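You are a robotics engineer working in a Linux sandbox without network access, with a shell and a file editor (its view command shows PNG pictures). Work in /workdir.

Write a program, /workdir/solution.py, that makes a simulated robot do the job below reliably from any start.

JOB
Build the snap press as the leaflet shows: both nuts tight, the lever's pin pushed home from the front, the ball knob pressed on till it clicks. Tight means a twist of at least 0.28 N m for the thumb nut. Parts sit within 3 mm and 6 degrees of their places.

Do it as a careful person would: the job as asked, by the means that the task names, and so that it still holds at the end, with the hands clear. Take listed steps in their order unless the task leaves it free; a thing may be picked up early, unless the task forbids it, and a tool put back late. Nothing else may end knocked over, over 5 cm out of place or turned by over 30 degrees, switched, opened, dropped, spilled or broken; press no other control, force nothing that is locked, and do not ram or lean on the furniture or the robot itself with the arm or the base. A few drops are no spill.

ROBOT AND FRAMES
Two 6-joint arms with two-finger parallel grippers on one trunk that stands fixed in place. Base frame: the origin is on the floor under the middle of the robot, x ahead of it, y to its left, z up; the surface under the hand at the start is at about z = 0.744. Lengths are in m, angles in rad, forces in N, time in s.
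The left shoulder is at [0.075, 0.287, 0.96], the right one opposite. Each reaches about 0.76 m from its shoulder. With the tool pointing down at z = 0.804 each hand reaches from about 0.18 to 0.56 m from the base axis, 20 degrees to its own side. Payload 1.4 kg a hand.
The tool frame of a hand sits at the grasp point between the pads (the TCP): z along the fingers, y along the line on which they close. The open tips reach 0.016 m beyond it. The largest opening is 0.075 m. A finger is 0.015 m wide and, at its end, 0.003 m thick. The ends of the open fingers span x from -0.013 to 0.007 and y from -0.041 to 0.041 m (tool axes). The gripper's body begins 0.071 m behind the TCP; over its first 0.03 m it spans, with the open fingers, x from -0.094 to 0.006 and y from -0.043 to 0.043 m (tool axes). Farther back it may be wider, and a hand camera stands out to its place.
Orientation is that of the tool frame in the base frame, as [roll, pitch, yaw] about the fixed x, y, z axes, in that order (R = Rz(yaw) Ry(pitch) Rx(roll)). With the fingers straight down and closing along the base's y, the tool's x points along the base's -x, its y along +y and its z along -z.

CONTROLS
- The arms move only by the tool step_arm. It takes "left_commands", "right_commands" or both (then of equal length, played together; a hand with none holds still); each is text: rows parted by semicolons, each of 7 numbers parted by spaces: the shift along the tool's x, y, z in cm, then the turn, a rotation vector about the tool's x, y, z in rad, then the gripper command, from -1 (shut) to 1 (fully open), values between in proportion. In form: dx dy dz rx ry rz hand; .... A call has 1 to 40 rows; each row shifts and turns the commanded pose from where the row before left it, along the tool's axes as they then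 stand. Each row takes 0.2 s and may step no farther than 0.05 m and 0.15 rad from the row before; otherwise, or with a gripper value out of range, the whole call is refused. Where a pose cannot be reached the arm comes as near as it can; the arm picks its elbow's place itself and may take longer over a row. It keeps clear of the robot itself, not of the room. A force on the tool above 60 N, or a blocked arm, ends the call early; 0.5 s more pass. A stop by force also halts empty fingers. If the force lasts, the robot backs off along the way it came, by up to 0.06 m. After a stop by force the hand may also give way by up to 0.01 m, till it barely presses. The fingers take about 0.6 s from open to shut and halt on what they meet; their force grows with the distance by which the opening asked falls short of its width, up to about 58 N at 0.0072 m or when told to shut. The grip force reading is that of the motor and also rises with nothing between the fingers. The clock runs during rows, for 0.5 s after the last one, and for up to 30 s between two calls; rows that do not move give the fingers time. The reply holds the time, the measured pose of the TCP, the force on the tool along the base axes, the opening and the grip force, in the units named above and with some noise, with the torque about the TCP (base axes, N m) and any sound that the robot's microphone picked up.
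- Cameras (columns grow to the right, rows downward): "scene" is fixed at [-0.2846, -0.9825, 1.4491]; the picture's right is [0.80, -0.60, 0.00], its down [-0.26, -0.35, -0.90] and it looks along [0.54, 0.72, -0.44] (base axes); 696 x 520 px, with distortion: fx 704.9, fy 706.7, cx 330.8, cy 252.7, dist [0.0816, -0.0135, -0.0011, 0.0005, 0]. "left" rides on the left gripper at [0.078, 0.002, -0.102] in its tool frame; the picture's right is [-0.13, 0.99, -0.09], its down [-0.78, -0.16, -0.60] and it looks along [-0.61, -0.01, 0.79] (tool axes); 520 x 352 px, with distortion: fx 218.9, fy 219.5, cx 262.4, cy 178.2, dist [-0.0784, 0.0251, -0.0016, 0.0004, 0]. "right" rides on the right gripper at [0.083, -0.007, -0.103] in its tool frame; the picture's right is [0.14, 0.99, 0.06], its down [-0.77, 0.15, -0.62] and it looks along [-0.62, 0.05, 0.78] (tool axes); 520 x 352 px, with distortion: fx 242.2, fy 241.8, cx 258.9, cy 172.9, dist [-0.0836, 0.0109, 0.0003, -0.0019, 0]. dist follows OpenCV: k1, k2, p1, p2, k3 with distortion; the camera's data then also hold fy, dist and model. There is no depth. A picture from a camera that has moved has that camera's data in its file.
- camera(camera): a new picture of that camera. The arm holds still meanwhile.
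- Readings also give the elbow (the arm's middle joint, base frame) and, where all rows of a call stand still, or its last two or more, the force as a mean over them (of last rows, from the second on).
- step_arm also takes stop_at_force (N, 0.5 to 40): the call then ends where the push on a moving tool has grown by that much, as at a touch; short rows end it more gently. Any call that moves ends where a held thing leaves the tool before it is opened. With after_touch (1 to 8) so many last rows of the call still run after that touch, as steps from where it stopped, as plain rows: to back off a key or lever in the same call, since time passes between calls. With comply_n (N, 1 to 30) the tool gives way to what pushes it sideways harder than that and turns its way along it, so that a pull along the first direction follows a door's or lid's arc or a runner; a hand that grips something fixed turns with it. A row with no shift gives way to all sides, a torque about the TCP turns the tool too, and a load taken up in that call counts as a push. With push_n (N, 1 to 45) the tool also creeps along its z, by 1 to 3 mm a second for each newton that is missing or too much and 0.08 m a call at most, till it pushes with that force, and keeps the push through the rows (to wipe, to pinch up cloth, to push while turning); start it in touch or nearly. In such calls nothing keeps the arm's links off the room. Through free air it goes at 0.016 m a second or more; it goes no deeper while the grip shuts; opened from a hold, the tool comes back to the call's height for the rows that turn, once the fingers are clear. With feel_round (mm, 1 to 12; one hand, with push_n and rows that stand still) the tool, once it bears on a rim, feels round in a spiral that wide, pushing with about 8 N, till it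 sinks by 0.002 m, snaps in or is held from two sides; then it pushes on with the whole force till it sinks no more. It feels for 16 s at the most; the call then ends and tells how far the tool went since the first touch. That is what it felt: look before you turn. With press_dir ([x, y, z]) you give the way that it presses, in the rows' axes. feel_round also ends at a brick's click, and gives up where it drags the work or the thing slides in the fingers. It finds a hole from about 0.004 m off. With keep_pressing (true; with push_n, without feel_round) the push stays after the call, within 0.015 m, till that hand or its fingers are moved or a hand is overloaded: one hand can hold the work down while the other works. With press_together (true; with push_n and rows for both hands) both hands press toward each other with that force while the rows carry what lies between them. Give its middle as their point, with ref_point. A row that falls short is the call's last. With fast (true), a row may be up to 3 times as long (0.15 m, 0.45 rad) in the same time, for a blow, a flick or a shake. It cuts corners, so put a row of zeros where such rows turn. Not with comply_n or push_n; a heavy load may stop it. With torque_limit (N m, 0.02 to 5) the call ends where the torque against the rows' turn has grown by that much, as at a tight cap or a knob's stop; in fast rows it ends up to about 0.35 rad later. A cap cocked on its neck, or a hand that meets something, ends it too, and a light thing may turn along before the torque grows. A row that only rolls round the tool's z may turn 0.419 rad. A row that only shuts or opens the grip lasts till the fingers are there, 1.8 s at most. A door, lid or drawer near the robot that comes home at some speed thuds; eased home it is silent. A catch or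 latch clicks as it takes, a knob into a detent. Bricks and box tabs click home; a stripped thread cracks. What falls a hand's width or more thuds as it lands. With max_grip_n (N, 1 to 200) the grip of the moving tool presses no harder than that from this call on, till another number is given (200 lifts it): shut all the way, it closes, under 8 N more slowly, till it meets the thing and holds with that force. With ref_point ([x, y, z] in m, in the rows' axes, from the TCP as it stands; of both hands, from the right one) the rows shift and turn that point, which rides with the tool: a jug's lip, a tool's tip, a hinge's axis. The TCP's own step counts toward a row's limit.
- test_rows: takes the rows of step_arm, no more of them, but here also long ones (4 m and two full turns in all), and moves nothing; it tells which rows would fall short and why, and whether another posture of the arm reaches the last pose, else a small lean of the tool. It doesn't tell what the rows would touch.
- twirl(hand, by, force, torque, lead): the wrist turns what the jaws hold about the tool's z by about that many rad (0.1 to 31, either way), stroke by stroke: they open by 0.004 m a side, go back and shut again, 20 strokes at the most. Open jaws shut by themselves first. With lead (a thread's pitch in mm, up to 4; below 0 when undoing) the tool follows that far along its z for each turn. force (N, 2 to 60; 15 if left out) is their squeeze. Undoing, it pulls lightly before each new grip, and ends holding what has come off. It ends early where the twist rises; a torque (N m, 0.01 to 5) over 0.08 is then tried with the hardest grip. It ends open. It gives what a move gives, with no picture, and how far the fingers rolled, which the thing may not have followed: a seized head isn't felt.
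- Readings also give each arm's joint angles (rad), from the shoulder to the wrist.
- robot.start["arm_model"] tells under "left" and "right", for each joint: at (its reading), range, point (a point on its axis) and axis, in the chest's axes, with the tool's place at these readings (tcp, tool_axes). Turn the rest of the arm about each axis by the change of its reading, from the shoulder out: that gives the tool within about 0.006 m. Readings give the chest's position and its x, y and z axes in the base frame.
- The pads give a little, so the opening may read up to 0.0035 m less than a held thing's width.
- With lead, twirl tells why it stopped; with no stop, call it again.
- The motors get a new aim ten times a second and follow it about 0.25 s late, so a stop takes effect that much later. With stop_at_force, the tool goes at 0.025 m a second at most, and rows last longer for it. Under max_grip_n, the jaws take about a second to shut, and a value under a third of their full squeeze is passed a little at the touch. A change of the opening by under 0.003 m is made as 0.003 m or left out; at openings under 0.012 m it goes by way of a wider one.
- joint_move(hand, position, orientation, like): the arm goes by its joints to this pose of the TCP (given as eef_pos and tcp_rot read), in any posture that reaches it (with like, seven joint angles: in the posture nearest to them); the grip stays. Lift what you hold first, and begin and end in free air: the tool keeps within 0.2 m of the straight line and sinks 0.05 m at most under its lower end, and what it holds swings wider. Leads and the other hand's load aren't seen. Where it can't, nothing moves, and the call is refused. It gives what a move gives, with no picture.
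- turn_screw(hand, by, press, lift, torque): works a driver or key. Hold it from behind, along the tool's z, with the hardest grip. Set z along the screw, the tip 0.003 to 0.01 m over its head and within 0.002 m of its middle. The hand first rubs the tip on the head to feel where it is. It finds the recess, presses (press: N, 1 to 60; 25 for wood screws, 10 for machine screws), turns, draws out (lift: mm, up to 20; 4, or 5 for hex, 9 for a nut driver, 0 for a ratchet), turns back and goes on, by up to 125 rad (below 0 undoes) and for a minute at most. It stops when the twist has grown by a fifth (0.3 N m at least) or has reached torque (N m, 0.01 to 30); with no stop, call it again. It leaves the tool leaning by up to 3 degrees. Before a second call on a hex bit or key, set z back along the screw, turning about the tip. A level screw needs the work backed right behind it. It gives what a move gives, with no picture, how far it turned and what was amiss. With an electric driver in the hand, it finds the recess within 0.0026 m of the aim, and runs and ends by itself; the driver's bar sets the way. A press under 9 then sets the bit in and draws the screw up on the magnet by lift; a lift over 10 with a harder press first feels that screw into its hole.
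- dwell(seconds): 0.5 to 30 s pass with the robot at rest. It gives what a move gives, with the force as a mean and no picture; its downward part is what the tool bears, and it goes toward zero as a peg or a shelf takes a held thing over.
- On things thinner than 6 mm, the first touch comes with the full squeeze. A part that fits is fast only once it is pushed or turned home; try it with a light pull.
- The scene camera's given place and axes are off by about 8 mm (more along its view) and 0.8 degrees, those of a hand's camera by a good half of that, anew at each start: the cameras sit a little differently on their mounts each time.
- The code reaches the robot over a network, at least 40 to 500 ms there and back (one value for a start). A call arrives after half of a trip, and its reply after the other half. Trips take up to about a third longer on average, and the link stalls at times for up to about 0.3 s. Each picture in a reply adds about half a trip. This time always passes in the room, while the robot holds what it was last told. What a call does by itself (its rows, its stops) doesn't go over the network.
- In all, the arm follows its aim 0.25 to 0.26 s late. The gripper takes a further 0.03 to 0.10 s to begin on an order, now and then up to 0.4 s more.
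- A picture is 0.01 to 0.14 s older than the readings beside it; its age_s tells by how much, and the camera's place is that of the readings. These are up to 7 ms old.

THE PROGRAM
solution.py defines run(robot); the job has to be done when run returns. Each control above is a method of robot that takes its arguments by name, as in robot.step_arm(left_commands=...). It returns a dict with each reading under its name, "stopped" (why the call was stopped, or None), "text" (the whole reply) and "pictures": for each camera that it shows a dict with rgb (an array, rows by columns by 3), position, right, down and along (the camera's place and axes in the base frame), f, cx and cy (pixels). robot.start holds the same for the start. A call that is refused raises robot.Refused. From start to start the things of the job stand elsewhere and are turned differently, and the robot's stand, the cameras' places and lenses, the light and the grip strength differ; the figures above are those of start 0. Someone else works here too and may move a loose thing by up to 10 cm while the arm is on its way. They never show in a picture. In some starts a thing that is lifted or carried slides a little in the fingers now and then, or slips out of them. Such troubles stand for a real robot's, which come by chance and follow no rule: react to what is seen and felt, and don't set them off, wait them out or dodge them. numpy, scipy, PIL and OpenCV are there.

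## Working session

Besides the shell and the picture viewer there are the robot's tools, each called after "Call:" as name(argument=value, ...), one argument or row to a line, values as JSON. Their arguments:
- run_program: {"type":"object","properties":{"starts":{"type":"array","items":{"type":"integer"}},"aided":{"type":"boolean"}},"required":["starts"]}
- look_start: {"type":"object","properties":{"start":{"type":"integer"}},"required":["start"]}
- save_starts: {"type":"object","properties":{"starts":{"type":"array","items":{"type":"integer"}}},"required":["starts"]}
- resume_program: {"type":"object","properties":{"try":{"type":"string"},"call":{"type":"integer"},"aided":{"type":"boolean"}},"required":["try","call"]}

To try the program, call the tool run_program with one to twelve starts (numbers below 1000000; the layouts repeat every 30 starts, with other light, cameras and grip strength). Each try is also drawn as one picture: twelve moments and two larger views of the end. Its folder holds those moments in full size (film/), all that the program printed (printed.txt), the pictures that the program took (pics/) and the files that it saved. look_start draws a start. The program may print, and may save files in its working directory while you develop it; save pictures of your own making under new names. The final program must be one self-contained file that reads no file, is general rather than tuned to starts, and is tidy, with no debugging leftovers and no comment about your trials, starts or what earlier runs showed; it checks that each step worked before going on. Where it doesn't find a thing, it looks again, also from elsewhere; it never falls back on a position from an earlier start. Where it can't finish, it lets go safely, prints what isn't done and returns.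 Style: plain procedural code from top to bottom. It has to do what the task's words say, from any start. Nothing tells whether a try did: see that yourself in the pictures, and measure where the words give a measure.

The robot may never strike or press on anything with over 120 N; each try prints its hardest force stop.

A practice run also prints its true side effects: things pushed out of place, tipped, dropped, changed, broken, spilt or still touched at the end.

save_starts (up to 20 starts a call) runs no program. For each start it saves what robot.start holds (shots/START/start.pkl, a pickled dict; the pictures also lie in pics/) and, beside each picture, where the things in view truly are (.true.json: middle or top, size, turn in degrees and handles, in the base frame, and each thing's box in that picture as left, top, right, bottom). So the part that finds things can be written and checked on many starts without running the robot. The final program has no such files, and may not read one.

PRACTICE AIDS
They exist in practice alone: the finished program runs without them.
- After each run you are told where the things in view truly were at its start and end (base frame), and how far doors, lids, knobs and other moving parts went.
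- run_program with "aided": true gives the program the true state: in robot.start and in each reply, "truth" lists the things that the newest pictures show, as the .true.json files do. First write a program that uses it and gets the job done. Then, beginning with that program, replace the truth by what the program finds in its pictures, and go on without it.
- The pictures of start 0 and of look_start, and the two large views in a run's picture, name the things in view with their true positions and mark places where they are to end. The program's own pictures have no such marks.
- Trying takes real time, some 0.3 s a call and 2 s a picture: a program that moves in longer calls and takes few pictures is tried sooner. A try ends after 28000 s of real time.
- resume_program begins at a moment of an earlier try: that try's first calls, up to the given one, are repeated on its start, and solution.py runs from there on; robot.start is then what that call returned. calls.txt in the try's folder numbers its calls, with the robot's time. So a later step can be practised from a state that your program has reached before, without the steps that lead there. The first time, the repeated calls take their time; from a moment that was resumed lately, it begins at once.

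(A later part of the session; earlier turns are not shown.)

```bash
cd /workdir; wc -l src/*.py; cat src/d_vision.py
```

```text
   161 src/a_geometry.py
   127 src/b_shapes.py
   198 src/c_belief.py
   221 src/d_vision.py
   144 src/e_search.py
   108 src/f_motion.py
   141 src/g_clear.py
   289 src/h_grasps.py
   268 src/i_looking.py
   335 src/j_handling.py
   129 src/k_fitting.py
    73 src/l_nuts.py
   198 src/m_job.py
  2392 total
# ---------------------------------------------------------------- pictures

CANVAS = np.array([580, 390])
MIRROR = np.diag([1.0, -1, 1, 1])
ANCHORS = ('base', 'head')


def develop(hand, picture):
    """Undoes the distortion and works out the edges and colours of a picture."""
    lens = np.array([[picture['f'], 0, picture['cx']], [0, picture['fy'], picture['cy']], [0, 0, 1]])
    ideal = np.array([[picture['f'], 0, CANVAS[0] / 2], [0, picture['f'], CANVAS[1] / 2], [0, 0, 1]])
    maps = cv2.initUndistortRectifyMap(lens, np.array(picture['dist']), None, ideal, tuple(CANVAS), cv2.CV_32FC1)
    rgb = cv2.remap(np.float32(picture['rgb']), *maps, cv2.INTER_CUBIC, borderMode=cv2.BORDER_REPLICATE)
    valid = cv2.remap(np.ones(picture['rgb'].shape[:2], np.uint8), *maps, cv2.INTER_NEAREST)
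    shot = dict(hand=hand, f=picture['f'], rgb=rgb, camera=camera_frame(hand), readings=state['readings'], seen={})
    shot['valid'] = cv2.erode(valid, np.ones((9, 9)), borderValue=0)
    shot['clear'] = cv2.erode(np.uint8(depth_map(shot, gripper_solids(hand)) > 0.5), np.ones((9, 9))) * shot['valid']
    rgb = np.maximum(rgb, 0) * (120 / np.median(rgb[shot['clear'] > 0][::7] + 1, axis=0))
    grey = rgb @ np.float32([0.3, 0.59, 0.11])
    red, green, blue = np.moveaxis(np.log(cv2.GaussianBlur(rgb, (0, 0), 1) + 8), 2, 0)
    plain = ramp(np.abs(red - green) + np.abs(green - blue), 0.5, 0.25)
    light = green - np.log(cv2.medianBlur(np.uint8(np.minimum(grey * 0.7, 255)), 81) / np.float32(0.7) + 8)
    shot['colours'] = dict(
        green=ramp(green - red, 0.12, 0.3), red=ramp(red - green, 0.5, 0.8) * ramp(green - blue, 1.0, 0.6),
        yellow=ramp(green - blue, 0.4, 0.9), wood=ramp(red - blue, 0.25, 0.5) * ramp(red - green, 0.8, 0.55),
        white=ramp(light, 0.05, 0.35) * plain, paper=ramp(grey, 110, 160) * plain, steel=plain,
        dark=ramp(np.maximum(red, green) - np.log(128), -0.3, -0.8))
    return with_image(shot, cv2.GaussianBlur(np.dstack([grey, 0.7 * (rgb[..., 0] - grey), 0.5 * (rgb[..., 2] - grey)]), (0, 0), 0.5))


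def with_image(shot, image):
    smooth = cv2.GaussianBlur(image, (0, 0), 0.7)
    gx, gy = cv2.Sobel(smooth, -1, 1, 0) / 8, cv2.Sobel(smooth, -1, 0, 1) / 8
    xx, xy, yy = (gx * gx).sum(2), (gx * gy).sum(2), (gy * gy).sum(2)
    return dict(shot, image=image, lines=np.dstack([xx - yy, 2 * xy]) * (shot['valid'] / (xx + yy + 16))[..., None])


def coils_filled(shot, frame):
    """The picture with the gaps shut between the coils of a spring that has this frame in the camera's axes."""
    ends = apply(frame, np.outer((0.022, 0.028), EZ))
    half = np.clip(np.diff(ends[:, :2] / ends[:, 2:], axis=0)[0] * shot['f'] / 2, -10, 10).round().astype(int)
    stroke = cv2.line(np.zeros((21, 21), np.uint8), (10 - half).tolist(), (10 + half).tolist(), 1)
    return with_image(shot, cv2.morphologyEx(shot['image'] * np.float32([0.6, -1.5, 1]), cv2.MORPH_OPEN, stroke))


def ramp(values, none, full):
    return np.float32(np.clip((values - none) / (full - none), 0, 1))


def sample(image, pixels, method=cv2.INTER_LINEAR):
    return cv2.remap(image, np.float32(np.clip(pixels, -50, 1000)), None, method)


def gripper_solids(hand):
    tool, half = arms[hand]['tool'], shift(y=arms[hand]['width'] / 2)
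    return [(PALM, tool, 1), (FINGER, tool @ half, 1), (FINGER, tool @ MIRROR @ half, 1)]


def depth_behind(eye, points, bodies, grown=-0.15):
    """How far points lie behind the first of the bodies (solids, frame, size), these being grown by some mm."""
    free = np.ones(len(points))
    for solids, frame, size in bodies:
        local = apply(inverse(frame), np.vstack([eye, points])) / (size * MM)
        start, rays = local[0], local[1:] - local[0]
        for planes, centre, projector, radius in solids:
            origin, course = (start - centre) @ projector, rays @ projector
            a, b = (course * course).sum(1), course @ origin
            root = np.sqrt(np.maximum(b * b - a * (origin @ origin - (radius + grown) ** 2), 0))
            if root.any():
                rates = planes[:, :3] @ rays.T + 1e-9
                crossing = (grown - planes[:, :3] @ start - planes[:, 3])[:, None] / rates
                enter = np.maximum(np.where(rates < 0, crossing, 0).max(0), (-b - root) / a)
                leave = np.minimum(np.where(rates > 0, crossing, 1).min(0), (-b + root) / a)
                free = np.where(enter < np.minimum(leave, free), enter, free)
    return (1 - free) * length(points - eye)


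def depth_map(shot, bodies):
    columns, rows = np.meshgrid(np.arange(2, CANVAS[0], 5), np.arange(2, CANVAS[1], 5))
    rays = np.c_[(np.c_[columns.ravel(), rows.ravel()] - CANVAS / 2) / shot['f'], np.ones(rows.size)]
    depth = 1 - depth_behind(shot['camera'][:3, 3], apply(shot['camera'], rays), bodies, 1) / length(rays)
    return np.float32(depth).reshape(rows.shape).repeat(5, 0).repeat(5, 1)


def outline(edges, frame, size, f):
    """Projects edges by frames in the camera's axes: points, pixels, normals, and which face the camera."""
    rotation, size = np.swapaxes(frame[..., :3, :3], -1, -2), np.float32(size * MM)[..., None]
    points, tangents = apply(frame, edges[:, :3] * size[..., None]), edges[:, 3:6] @ rotation
    towards = -(points @ frame[..., :3, :3])
    facing = ((towards * edges[:, 6:9]).sum(-1) >= 0) | ((towards * edges[:, 9:12]).sum(-1) >= 0)
    if edges[:, 12].any():
        sideways, radius = np.cross(tangents, points), edges[:, 12] * size
        points = points + sideways * (radius / np.sqrt(np.maximum((sideways * sideways).sum(-1) - radius ** 2, 1e-5)))[..., None]
    flat = points[..., :2] / np.maximum(points[..., 2:], 0.02)
    normals = unit(tangents[..., :2] - flat * tangents[..., 2:])[..., ::-1] * np.float32([1, -1])
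    return points, flat * f + np.float32(CANVAS / 2), normals, facing & (points[..., 2] > 0.03)


def doubled(normals):
    return np.stack([normals[..., 0] ** 2 - normals[..., 1] ** 2, 2 * normals[..., 0] * normals[..., 1]], -1)


def visible_edges(shot, edges, frame, size, bodies):
    camera = shot['camera']
    points, pixels, normals, shown = outline(edges, inverse(camera) @ frame, size, shot['f'])
    shown &= sample(shot['valid'], pixels[None], cv2.INTER_NEAREST)[0] > 0
    if shown.any():
        sight = camera[:3, 3], apply(camera, points[shown])
        shown[shown] = np.maximum(depth_behind(*sight, bodies), depth_behind(*sight, shot['grippers'], 1.2)) < 1.2 * MM
    cells = np.c_[pixels // 3, doubled(normals) > 0.5][shown] @ [4000, 4, 2, 1]
    return edges[shown][np.sort(np.unique(cells, return_index=True)[1])][:260]


def all_bodies(without=()):
    return [(things[name]['shape']['solids'], frame_of(name), things[name]['size']) for name in present() if name not in without]


def nearest_edges(shot, pixels, normals, reach):
    """How far along its normal each pixel is from an edge in the picture, and how clear that edge is."""
    steps = np.arange(-reach - 1, reach + 1.01, 0.5)
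    across = pixels[:, None] + steps[:, None] * normals[:, None]
    along = (normals[:, ::-1] * [1, -1])[:, None]
    profile = sum(sample(shot['image'], across + k * along, cv2.INTER_CUBIC) for k in (-1, 0, 1)) / 3
    slope = length(profile[:, 2:] - profile[:, :-2])
    before, here, after, steps = slope[:, :-2], slope[:, 1:-1], slope[:, 2:], steps[2:-2]
    clarity = ((here > before) & (here >= after) & (here > 2.5)) * here / (here + 5)
    best = np.arange(len(pixels)), (clarity * np.exp(-(steps / reach) ** 2)).argmax(1)
    return (steps + 0.25 * np.clip((before - after) / np.minimum(before - 2 * here + after, -1e-6), -1, 1))[best], clarity[best]


def fit_edges(shot, edges, frame, size, spread):
    """The step of a frame (camera's axes) and size that lays the edges on the picture's; its weight; the share that fits."""
    def project(step):
        moved = nudged(frame, step)
        points, pixels, normals, _ = outline(edges, moved, size * (1 + step[6]), shot['f'])
        offsets = (points - moved[:3, 3])[:, None]
        motion = np.hstack([np.eye(3) + 0 * offsets, np.cross(np.eye(3), offsets), offsets]) / points[:, None, 2:]
        return pixels, normals, shot['f'] * motion[..., :2] - (pixels - CANVAS / 2)[:, None] * motion[..., 2:]

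    root = np.linalg.cholesky(spread + 1e-11 * np.eye(7))
    best = np.zeros(7)
    pixels, normals, flow = project(best)
    scatter = np.sqrt(np.einsum('nik,ij,njk->', flow, spread, flow) / len(flow) / 2)
    if scatter > 1.2:
        tries = 1.2 * RANDOM.normal(size=(int(min(200 * scatter, 2000)), 7))
        for blur in np.geomspace(min(scatter / 2 + 0.5, 5), 1, 5):
            lines = sample(cv2.GaussianBlur(shot['lines'], (0, 0), blur), pixels[:120] + np.tensordot(tries @ root.T, flow[:120], (1, 1)))
            merit = (lines * doubled(normals[:120])).sum(2).mean(1) - 0.001 * (tries * tries).sum(1)
            tries = np.tile(tries[np.argsort(-merit)[:10]], (30, 1))
            tries[10:] += RANDOM.normal(size=(290, 7)) * 0.6 * blur / scatter
        best = tries[0]
    for reach in (3, 2, 1.5):
        pixels, normals, flow = project(root @ best)
        offsets, clarity = nearest_edges(shot, pixels, normals, reach)
        slopes = (flow * normals[:, None]).sum(2)
        rows = slopes @ root
        wanted = offsets + rows @ best
        for tolerance in (reach, reach / 2, 0.6):
            agree = clarity / (1 + ((wanted - rows @ best) / tolerance) ** 2) ** 2
            weights = agree / (0.3 ** 2 * (1 + len(agree) / 30))
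            best = np.linalg.solve((rows.T * weights) @ rows + np.eye(7), (rows.T * weights) @ wanted)
    share = np.mean(clarity * (np.abs(wanted - rows @ best) < 0.7))
    return root @ best, (slopes.T * weights) @ slopes, (slopes.T * weights) @ wanted, share


def fuse_fit(slopes, weight, pull, flaws=np.zeros(7)):
    """Flaws are what the fit may be off by however sharp the edges are."""
    damping = np.linalg.inv(np.eye(7) + weight * flaws ** 2)
    values, vectors = np.linalg.eigh(damping @ weight)
    values = np.sqrt(np.maximum(values, 1e-3))
    fuse((vectors * values).T @ slopes, damping @ pull @ vectors / values, 1.0)


def fit_fingers(shot):
    """Corrects the camera's mount by the outline of the empty fingers."""
    hand = shot['hand']
    tool, camera = arms[hand]['tool'], camera_frame(hand)
    rims = [(FINGER_RIM + EY * arms[hand]['width'] / MM / 2) * [1, side, 1] for side in (-1, 1)]
    edges = np.vstack([line(a, b) for rim in rims for a, b in [*zip(rim, rim[1:]), rim[:2], rim[:2]]])
    slopes = in_axes_of(camera) @ (tool_slopes(hand, tool[:3, 3]) - camera_slopes(hand, tool[:3, 3]))
    _, weight, pull, share = fit_edges(shot, edges, inverse(camera) @ tool, 1, slopes @ state['spread'] @ slopes.T)
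    if share > 0.6:
        fuse_fit(slopes, weight, pull)
    return share


def is_anchor(shot, name):
    """Whether a picture that shows the thing out of place tells of the arm rather than of the thing."""
    return name in ANCHORS and things[name]['built'] and shot['seen'].get('base', 0) <= 0.4


def fit_thing(shot, name):
    """Fits a thing to a picture. Gives the share of its edges that fit, or None if too few are in view."""
    thing, frame, hand = things[name], frame_of(name), shot['hand']
    camera = shot['camera'] = camera_frame(hand)
    edges = visible_edges(shot, thing['shape']['edges'], frame, thing['size'], all_bodies())
    if len(edges) < max(16, 0.07 * len(thing['shape']['edges'])):
        return None
    slopes = in_axes_of(camera) @ (slopes_of(name) - camera_slopes(hand, frame[:3, 3]))
    pixels = outline(edges, inverse(camera) @ frame, thing['size'], shot['f'])[1]
    distance, flaw = length(frame[:3, 3] - camera[:3, 3]), 0.001 + 0.25 / length(pixels.std(0))
    flaws = np.r_[distance * np.array([0.0006, 0.0006, flaw]), flaw, flaw, flaw, 2 * flaw]
    spread = slopes @ state['spread'] @ slopes.T + np.diag(flaws ** 2)
    slots = arms[hand]['slots'][PLAY][1:] if is_anchor(shot, name) else thing['slots'][:6]
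    sway = (doubt_of(1.5, 1.5, 1, 1) if thing['hand'] or is_anchor(shot, name) else doubt_of(1.5, 0.2, 0.2, 1))[:6]
    jolt = slopes[:, slots] * sway
    view = coils_filled(shot, inverse(camera) @ frame) if kind_of(name) == 'spring' else shot
    near, wide = [fit_edges(view, edges, inverse(camera) @ frame, thing['size'], spread + more) for more in (0, jolt @ jolt.T)]
    jolted = wide[3] > max(near[3], 0.4) + 0.07
    step, weight, pull, share = wide if jolted else near
    if jolted:
        jump = np.clip(np.linalg.solve(slopes[:6, slots], step[:6]), -4 * sway, 4 * sway)
        state['spread'][slots, slots] += jump ** 2 + doubt_of(0.3, 0.3, 0.2, 0.2)[:6] ** 2
    if share > (0.3 if thing['hand'] == hand else 0.4):
        fuse_fit(slopes, weight, pull, flaws)
        shot['camera'] = camera_frame(hand)
    shot['seen'][name] = share
    shot.setdefault('jolted', {})[name] = jolted
    return share
```

```bash
cd /workdir; cat src/i_looking.py; cat tools/jumps.py
```

```text
# ---------------------------------------------------------------- looking

ROUGH = ('leaflet', 'parts board', 'other board')
FAINT = ('spring', 'nut')
VIEWS = {'left': ((-0.07, 0.17, 0), (-0.05, 0.31, 0), (0.04, 0.33, 20)), 'right': ((-0.05, -0.22, 0), (0.04, -0.31, 20), (-0.03, -0.42, 8))}
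SCANS = np.array([[(-0.1, 0.02, 0), (-0.1, 0.22, 0), (0.07, 0.2, 0), (0.13, 0.37, 0), (-0.05, 0.39, 0)],
                  [(-0.1, -0.13, 0), (-0.1, -0.33, 0), (0.08, -0.22, 0), (0.13, -0.4, 0), (-0.05, -0.47, 0)]])


def arrive(hand, joints):
    """Takes an arm to a posture if a free way leads there, by a detour if it is stopped."""
    for detour in (False, True, True):
        stops = free_way(hand, joints, detour)
        if stops is None:
            return False
        if follow(hand, through(stops, STRIDE)) or np.abs(arms[hand]['joints'] - joints).max() < 0.07:
            if arms[hand]['adrift']:
                reset_aim(hand)
            return True
    raise Trouble('the %s arm was stopped' % hand)


def go(hand, joints):
    if not arrive(hand, joints):
        raise Trouble('the %s arm finds no free way' % hand)


def at_rest(hand):
    return np.abs(arms[hand]['joints'] - rest_posture(hand)).max() < 0.1


def park(hand):
    """Takes an arm to its rest; the other arm goes first if it is in the way."""
    if not at_rest(hand) and not arrive(hand, rest_posture(hand)):
        if not at_rest(OTHER[hand]):
            go(OTHER[hand], rest_posture(OTHER[hand]))
        go(hand, PARKED[hand])


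def look(hand, names=None):
    """Takes a picture and fits things to it."""
    shot = develop(hand, state['robot'].camera(camera=hand)['pictures'][hand])
    if not held_by(hand):
        fit_fingers(shot)
    refit([shot], names)
    return shot


def refit(shots, names=None):
    now = state['readings']
    for shot in shots:
        take_readings(shot['readings'])
        shot['grippers'] = gripper_solids('left') + gripper_solids('right')
        shot['camera'] = camera_frame(shot['hand'])
        for name in sorted(present() if names is None else names, key=lambda name: not is_anchor(shot, name)):
            if kind_of(name) not in ROUGH and shot['seen'].get(name, 0) <= 0.4:
                if (fit_thing(shot, name) or 1) <= 0.4 and is_anchor(shot, name):
                    slots = arms[shot['hand']]['slots'][PLAY]
                    state['spread'][slots, slots] += np.square([0.003] + [0.002] * 3 + [0.008] * 3)
                    fit_thing(shot, name)
    take_readings(now)


def face(hand, points, nearest, unlike=(), without=(), beside=None, steepness=-1):
    """Tries to take a camera to where it sees the points well, and from another side than the cameras in unlike."""
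    arm, centre, count = arms[hand], points.mean(0), 2500
    tools = pointing(*RANDOM.uniform((-110, -10, -60), (110, 70, 60), (count, 3)).T)
    distances = nearest + RANDOM.uniform(0, 0.4, count) ** 2
    rays = unit(RANDOM.uniform((-0.7, -0.52, 1), (0.7, -0.22, 1), (count, 3))) * distances[:, None]
    tools = pose(centre) @ tools @ pose(-apply(arm['mount'], rays))
    joints, eyes = joints_wanted(hand, tools), (tools @ arm['mount'])[:, :3, 3]
    merit = (room_to_move(joints) > 0.08) / distances / (6 + length(joints - arm['joints']))
    merit *= ramp(unit(eyes - centre)[:, 2], steepness - 0.45, steepness)
    for camera in unlike:
        merit *= length(np.cross(unit(eyes - centre), unit(camera[:3, 3] - centre)))
    merit[merit > 0] *= ramp(gaps_of(hand, joints[merit > 0], arm['opening'], beside=beside)[0].min(1), 0.018, 0.03)
    best = np.argsort(-merit)[:40]
    bodies = all_bodies(without) + gripper_solids(OTHER[hand])
    merit = merit[best] * [0.1 + np.mean(depth_behind(eyes[k], points, bodies, 2) < 0.003) for k in best]
    return any(merit[k] > 0 and arrive(hand, joints[best[k]]) for k in best_apart(merit, joints[best], 3))


def free_hands(spot):
    return sorted((hand for hand in HANDS if not held_by(hand)), key=lambda hand: length(spot - FOOT[hand]))


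def look_at(name, points, distance, shots, steepness):
    """Adds a picture of where a part may be, from another side than the last ones."""
    for hand in free_hands(points[0]):
        park(OTHER[hand])
        arms[hand]['opening'] = OPEN
        if face(hand, points, distance, [shot['camera'] for shot in shots[-2:]], [name], steepness=steepness):
            shots.append(look(hand, [other for other in present() if other != name]))
            return True
    return False


def look_from(hand, x, y, pitch):
    """A view from high up, given from the middle of the base."""
    place = np.maximum(frame_of('base')[:2, 3] + (x, y), (0.25, -1))
    heading = np.arctan2(*(place - FOOT[hand][:2])[::-1]) / DEG
    go(hand, within_reach(joints_for(hand, shift(*place, table_height() + 0.2) @ pointing(heading / 3, pitch))))
    return look(hand)


def meet_base(hand):
    """Looks for the base from the start, then from further places."""
    side, shots = np.sign(FOOT[hand][1]), []
    arms[hand]['opening'] = OPEN
    for x, y in ((0.31, 0.11), (0.36, 0.1), (0.33, 0.17), (0.27, 0.1), (0.38, 0.13)):
        goal = joints_for(hand, shift(x, 0.03 + side * y, 0.98) @ pointing(-side * 15, 12))
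        follow(hand, between(arms[hand]['joints'], goal, STRIDE))
        shots.append(look(hand, []))
        if len(shots) > 1 and find_base(hand, shots[-2:]):
            refit(shots)
            return shots
    raise Trouble('the base is not to be seen')


def home_of(name):
    """Where to search for a part that stands in the rack or on the peg board."""
    board, height = ('peg board', 24) if kind_of(name) in ('spring', 'nut') else ('rack', 36)
    middle = frame_of(board)[:2, 3] - frame_of('base')[:2, 3]
    half = np.abs(frame_of(board)[:2, 1]) * (SHAPES[board]['high'][1] - 22) * MM + 0.005
    return dict(low=middle - half, high=middle + half, height=height, yaws=[0])


def find_all(left, right):
    """Finds every thing in the pictures of the left and the right hand."""
    refit(left + right)
    find('leaflet 1', left + right, (0.06, -0.12), (0.18, 0.06), yaws=(-6, -2, 2, 6))
    find('leaflet 2', left + right, (0, -0.76), (0.2, -0.62), yaws=(-6, -2, 2, 6))
    for name in ('spring 1', 'spring 2'):
        find(name, right, (-0.14, -0.45), (0.06, -0.1), height=24, yaws=[0])
    middle = (frame_of('spring 1') + frame_of('spring 2'))[:2, 3] / 2 - frame_of('base')[:2, 3]
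    find('peg board', right, middle - (0.02, 0.05), middle + (0.02, 0.05))
    find('rack', right, (-0.02, -0.4), (0.15, -0.15))
    for name in ('nut 1', 'nut 2', 'lower die', 'ram', 'pin'):
        find(name, right, **home_of(name))
    find('parts board', left, (-0.15, 0.12), (0.1, 0.42), yaws=range(-45, 46, 9))
    find('other board', right, (-0.18, -0.65), (0.08, -0.38))
    refit(left + right)
    for name in ('head', 'guide bar', 'lever', 'die table'):
        find(name, left, (-0.2, -0.1 * (name == 'head')), (0.3, 0.5))
        confirm(name, left)
    for name in ('fence', 'knob'):
        find(name, right, (-0.2, -0.55), (0.3, 0))
        confirm(name, right)
    find('parts board', left, (-0.15, 0.12), (0.1, 0.42), yaws=range(-45, 46, 9))


def survey():
    left, right = meet_base('left'), meet_base('right')
    left += [look_from('left', *view) for view in VIEWS['left']]
    right += [look_from('right', *view) for view in VIEWS['right']]
    find_all(left, right)


def stands_free(name):
    points = apply(frame_of(name), things[name]['shape']['inside'] * things[name]['size'] * MM)
    on_table = apply(inverse(frame_of('base')), points)[:, 0].mean() > TABLE_FRONT - 0.025
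    return on_table and np.mean(gaps_to_room(points, 0, [name, 'parts board']) > 0) > 0.6


def shares_of(name, shots):
    """Fits a thing anew to the pictures that have it in view; gives the share of its edges that fit in each."""
    for shot in shots:
        shot['seen'].pop(name, None)
    refit(shots, [name])
    return [shot['seen'][name] for shot in shots if name in shot['seen']]


def thin_end_evidence(shot, frame):
    """How much a picture speaks for the lever's thin end being where this frame of the lever puts it."""
    form, size = things['lever']['shape'], things['lever']['size']
    edges = visible_edges(shot, form['edges'][form['edges'][:, 1] > 112], frame, size, all_bodies(['lever']) + [(form['solids'], frame, size)])
    if len(edges) < 12:
        return 0
    share = fit_edges(shot, edges, inverse(shot['camera']) @ frame, size, np.diag(doubt_of(1, 1, 0, 0) ** 2))[3]
    return (share - 0.4) * np.sqrt(len(edges))


def turn_if_reversed(name, shots):
    """Takes the lever to lie end for end from now on, if the pictures clearly speak for that; tells whether they do."""
    if name != 'lever':
        return False
    ends = np.arange(98, 153, 3)
    ways = [pose(), *scaled(shift(y=ends) @ turn(EZ, 180), things[name]['size'])]
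    margins = np.r_[0, np.where(ends == 101, 2, 2.1 * np.sqrt(len(shots)))]
    best = np.argmax([sum(thin_end_evidence(shot, frame_of(name) @ way) for shot in shots) for way in ways] - margins)
    if best:
        print('reversed', ends[best - 1])
        things[name]['frame'] = things[name]['frame'] @ ways[best]
        loosen(name, doubt_of(2, 1, 1, 1))
        shares_of(name, shots)
    return best > 0


def sightings(shot, points, bodies):
    """The pixels of points, and whether they are in plain view past the bodies and the grippers."""
    eye, seen_as = shot['camera'][:3, 3], apply(inverse(shot['camera']), points)
    pixels = seen_as[:, :2] / np.maximum(seen_as[:, 2:], 0.03) * shot['f'] + CANVAS / 2
    hidden = np.maximum(depth_behind(eye, points, bodies, 1), depth_behind(eye, points, shot['grippers'], 3)) > 0
    return pixels, ~hidden & (seen_as[:, 2] > 0.03) & (sample(shot['valid'], pixels[None], cv2.INTER_NEAREST)[0] > 0)


def shows_brass(shot):
    """Whether a picture has the colour of the pin's head where that is believed to be."""
    points = np.vstack([radius * spokes(0, EZ) + height * EZ for radius in (0.002, 0.005) for height in (0.004, 0.01)])
    pixels, shown = sightings(shot, apply(frame_of('pin'), points), all_bodies(['pin']))
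    return sample(shot['colours']['yellow'], pixels[None])[0] @ shown > 0.12 * (shown.sum() + 4)


def confirm(name, shots, least=0.44):
    """Whether the pictures show a thing where it is believed to be; if not, it counts as lost."""
    shares = shares_of(name, shots)
    if turn_if_reversed(name, shots):
        shares = shares_of(name, shots)
    fits = shares and max(shares) + np.mean(shares) >= 2 * least and (name != 'pin' or any(map(shows_brass, shots)))
    things[name]['lost'] = not (fits and (is_engaged(name) or stands_free(name)))
    print('confirm', name, np.round(shares, 2), rel(name).round(1))
    return not things[name]['lost']


def find_in_seat(name, shots, expected=True):
    """Looks whether a part is in its seat or on the way down to it."""
    support, place, mouths = SEATS[name]
    places = place @ shift(z=np.arange(-1, mouths[0], 0.5))
    things[name]['lost'] = True
    for shot in shots:
        prepare_search(shot, things[name]['shape']['colour'])
    merit = likeness(kind_of(name), shots, placed(support, places), things[name]['size'], 1.3, 300)
    believe_on(name, support, places[merit.argmax()], np.abs(in_axes_of(place).T @ doubt_of(0.5, 1.5, 2, 1)))
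    return confirm(name, shots, 0.3 if expected and kind_of(name) in FAINT else 0.42)


def find_near(name, shots, spot, reach):
    """Keeps the best of several searches round a spot, if a picture from a new side bears it out."""
    middle, found = spot[:2] - frame_of('base')[:2, 3], []
    searches = [dict(low=middle - half, high=middle + half, tumbled=k > 1) for k, half in enumerate([reach] * 5 + [0.02])]
    for options in searches + [home_of(name)] * (kind_of(name) in ON_PEGS):
        merit = find(name, shots[-7:], **options) * (0.9 if options.get('tumbled') else 1)
        found.append((merit * stands_free(name), snapshot()))
    merit, saved = max(found, key=lambda entry: entry[0])
    recall(saved)
    things[name]['lost'] = merit < 0.07
    print('find_near', name, np.round([entry[0] for entry in found], 2), frame_of(name)[:3, 3], frame_of(name)[2, :3])
    if name in present() and confirm(name, shots) and look_at(name, thing_beads(name, frame_of(name))[0], 0.16, shots, 0.8):
        confirm(name, shots[-1:])
    return name in present()


def seek(name):
    """Finds a part that is not where it was thought to be: from nearby, else all over the table."""
    spot, shots = np.r_[frame_of(name)[:2, 3], table_height() + 0.03], []
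    at_seat = length((frame_of(name) - seat_of(name))[:2, 3]) < 0.04 and things[SEATS[name][0]]['built']
    for distance in (0.18, 0.22, 0.3, 0.34):
        look_at(name, (seat_of(name)[:3, 3] if at_seat else spot)[None], distance, shots, 0.6 if at_seat else 0.85)
        if len(shots) > 1 and (at_seat and find_in_seat(name, shots, things[name]['fast']) or find_near(name, shots, spot, 0.65 * distance)):
            return
    for spots in sorted(apply(frame_of('base'), SCANS), key=lambda spots: length(spots.mean(0) - spot)):
        for point in spots + RANDOM.normal(size=spots.shape) * (0.02, 0.02, 0):
            look_at(name, point[None], 0.26, shots, 0.85)
        if find_near(name, shots, spots.mean(0) + 0.05 * EX, np.array([0.25, 0.33])):
            return
    things[name]['frame'] = pose(spot)


"""jumps.py RUNS: belief jumps of untouched things that no search explains"""
from lib import *
import glob,re
for d in sorted(sum((glob.glob('/workdir/runs/%s*'%a) for a in sys.argv[1:]),[])):
    last={}; out=[]
    for f in sorted(glob.glob(d+'/s[0-9]*.pkl')):
        n=int(f[-8:-4]); D=pickle.load(open(f,'rb'))
        if 'base' not in D['things']: continue
        B=inverse(D['things']['base']['frame'])
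        for k,t in D['things'].items():
            if t['hand'] or t['lost']: last.pop(k,None); continue
            p=(B@t['frame'])[:3,3]*1000
            if k in last and length(p-last[k])>9 and k in D['seen']: out.append('%d%s %s %.0f(d%.2f)'%(n,D['hand'][0],k,length(p-last[k]),length(t['frame'][:3,3]-D['picture']['position'])))
            last[k]=p
    print(d[14:].replace('_start',' '),'; '.join(out)[:200])
```

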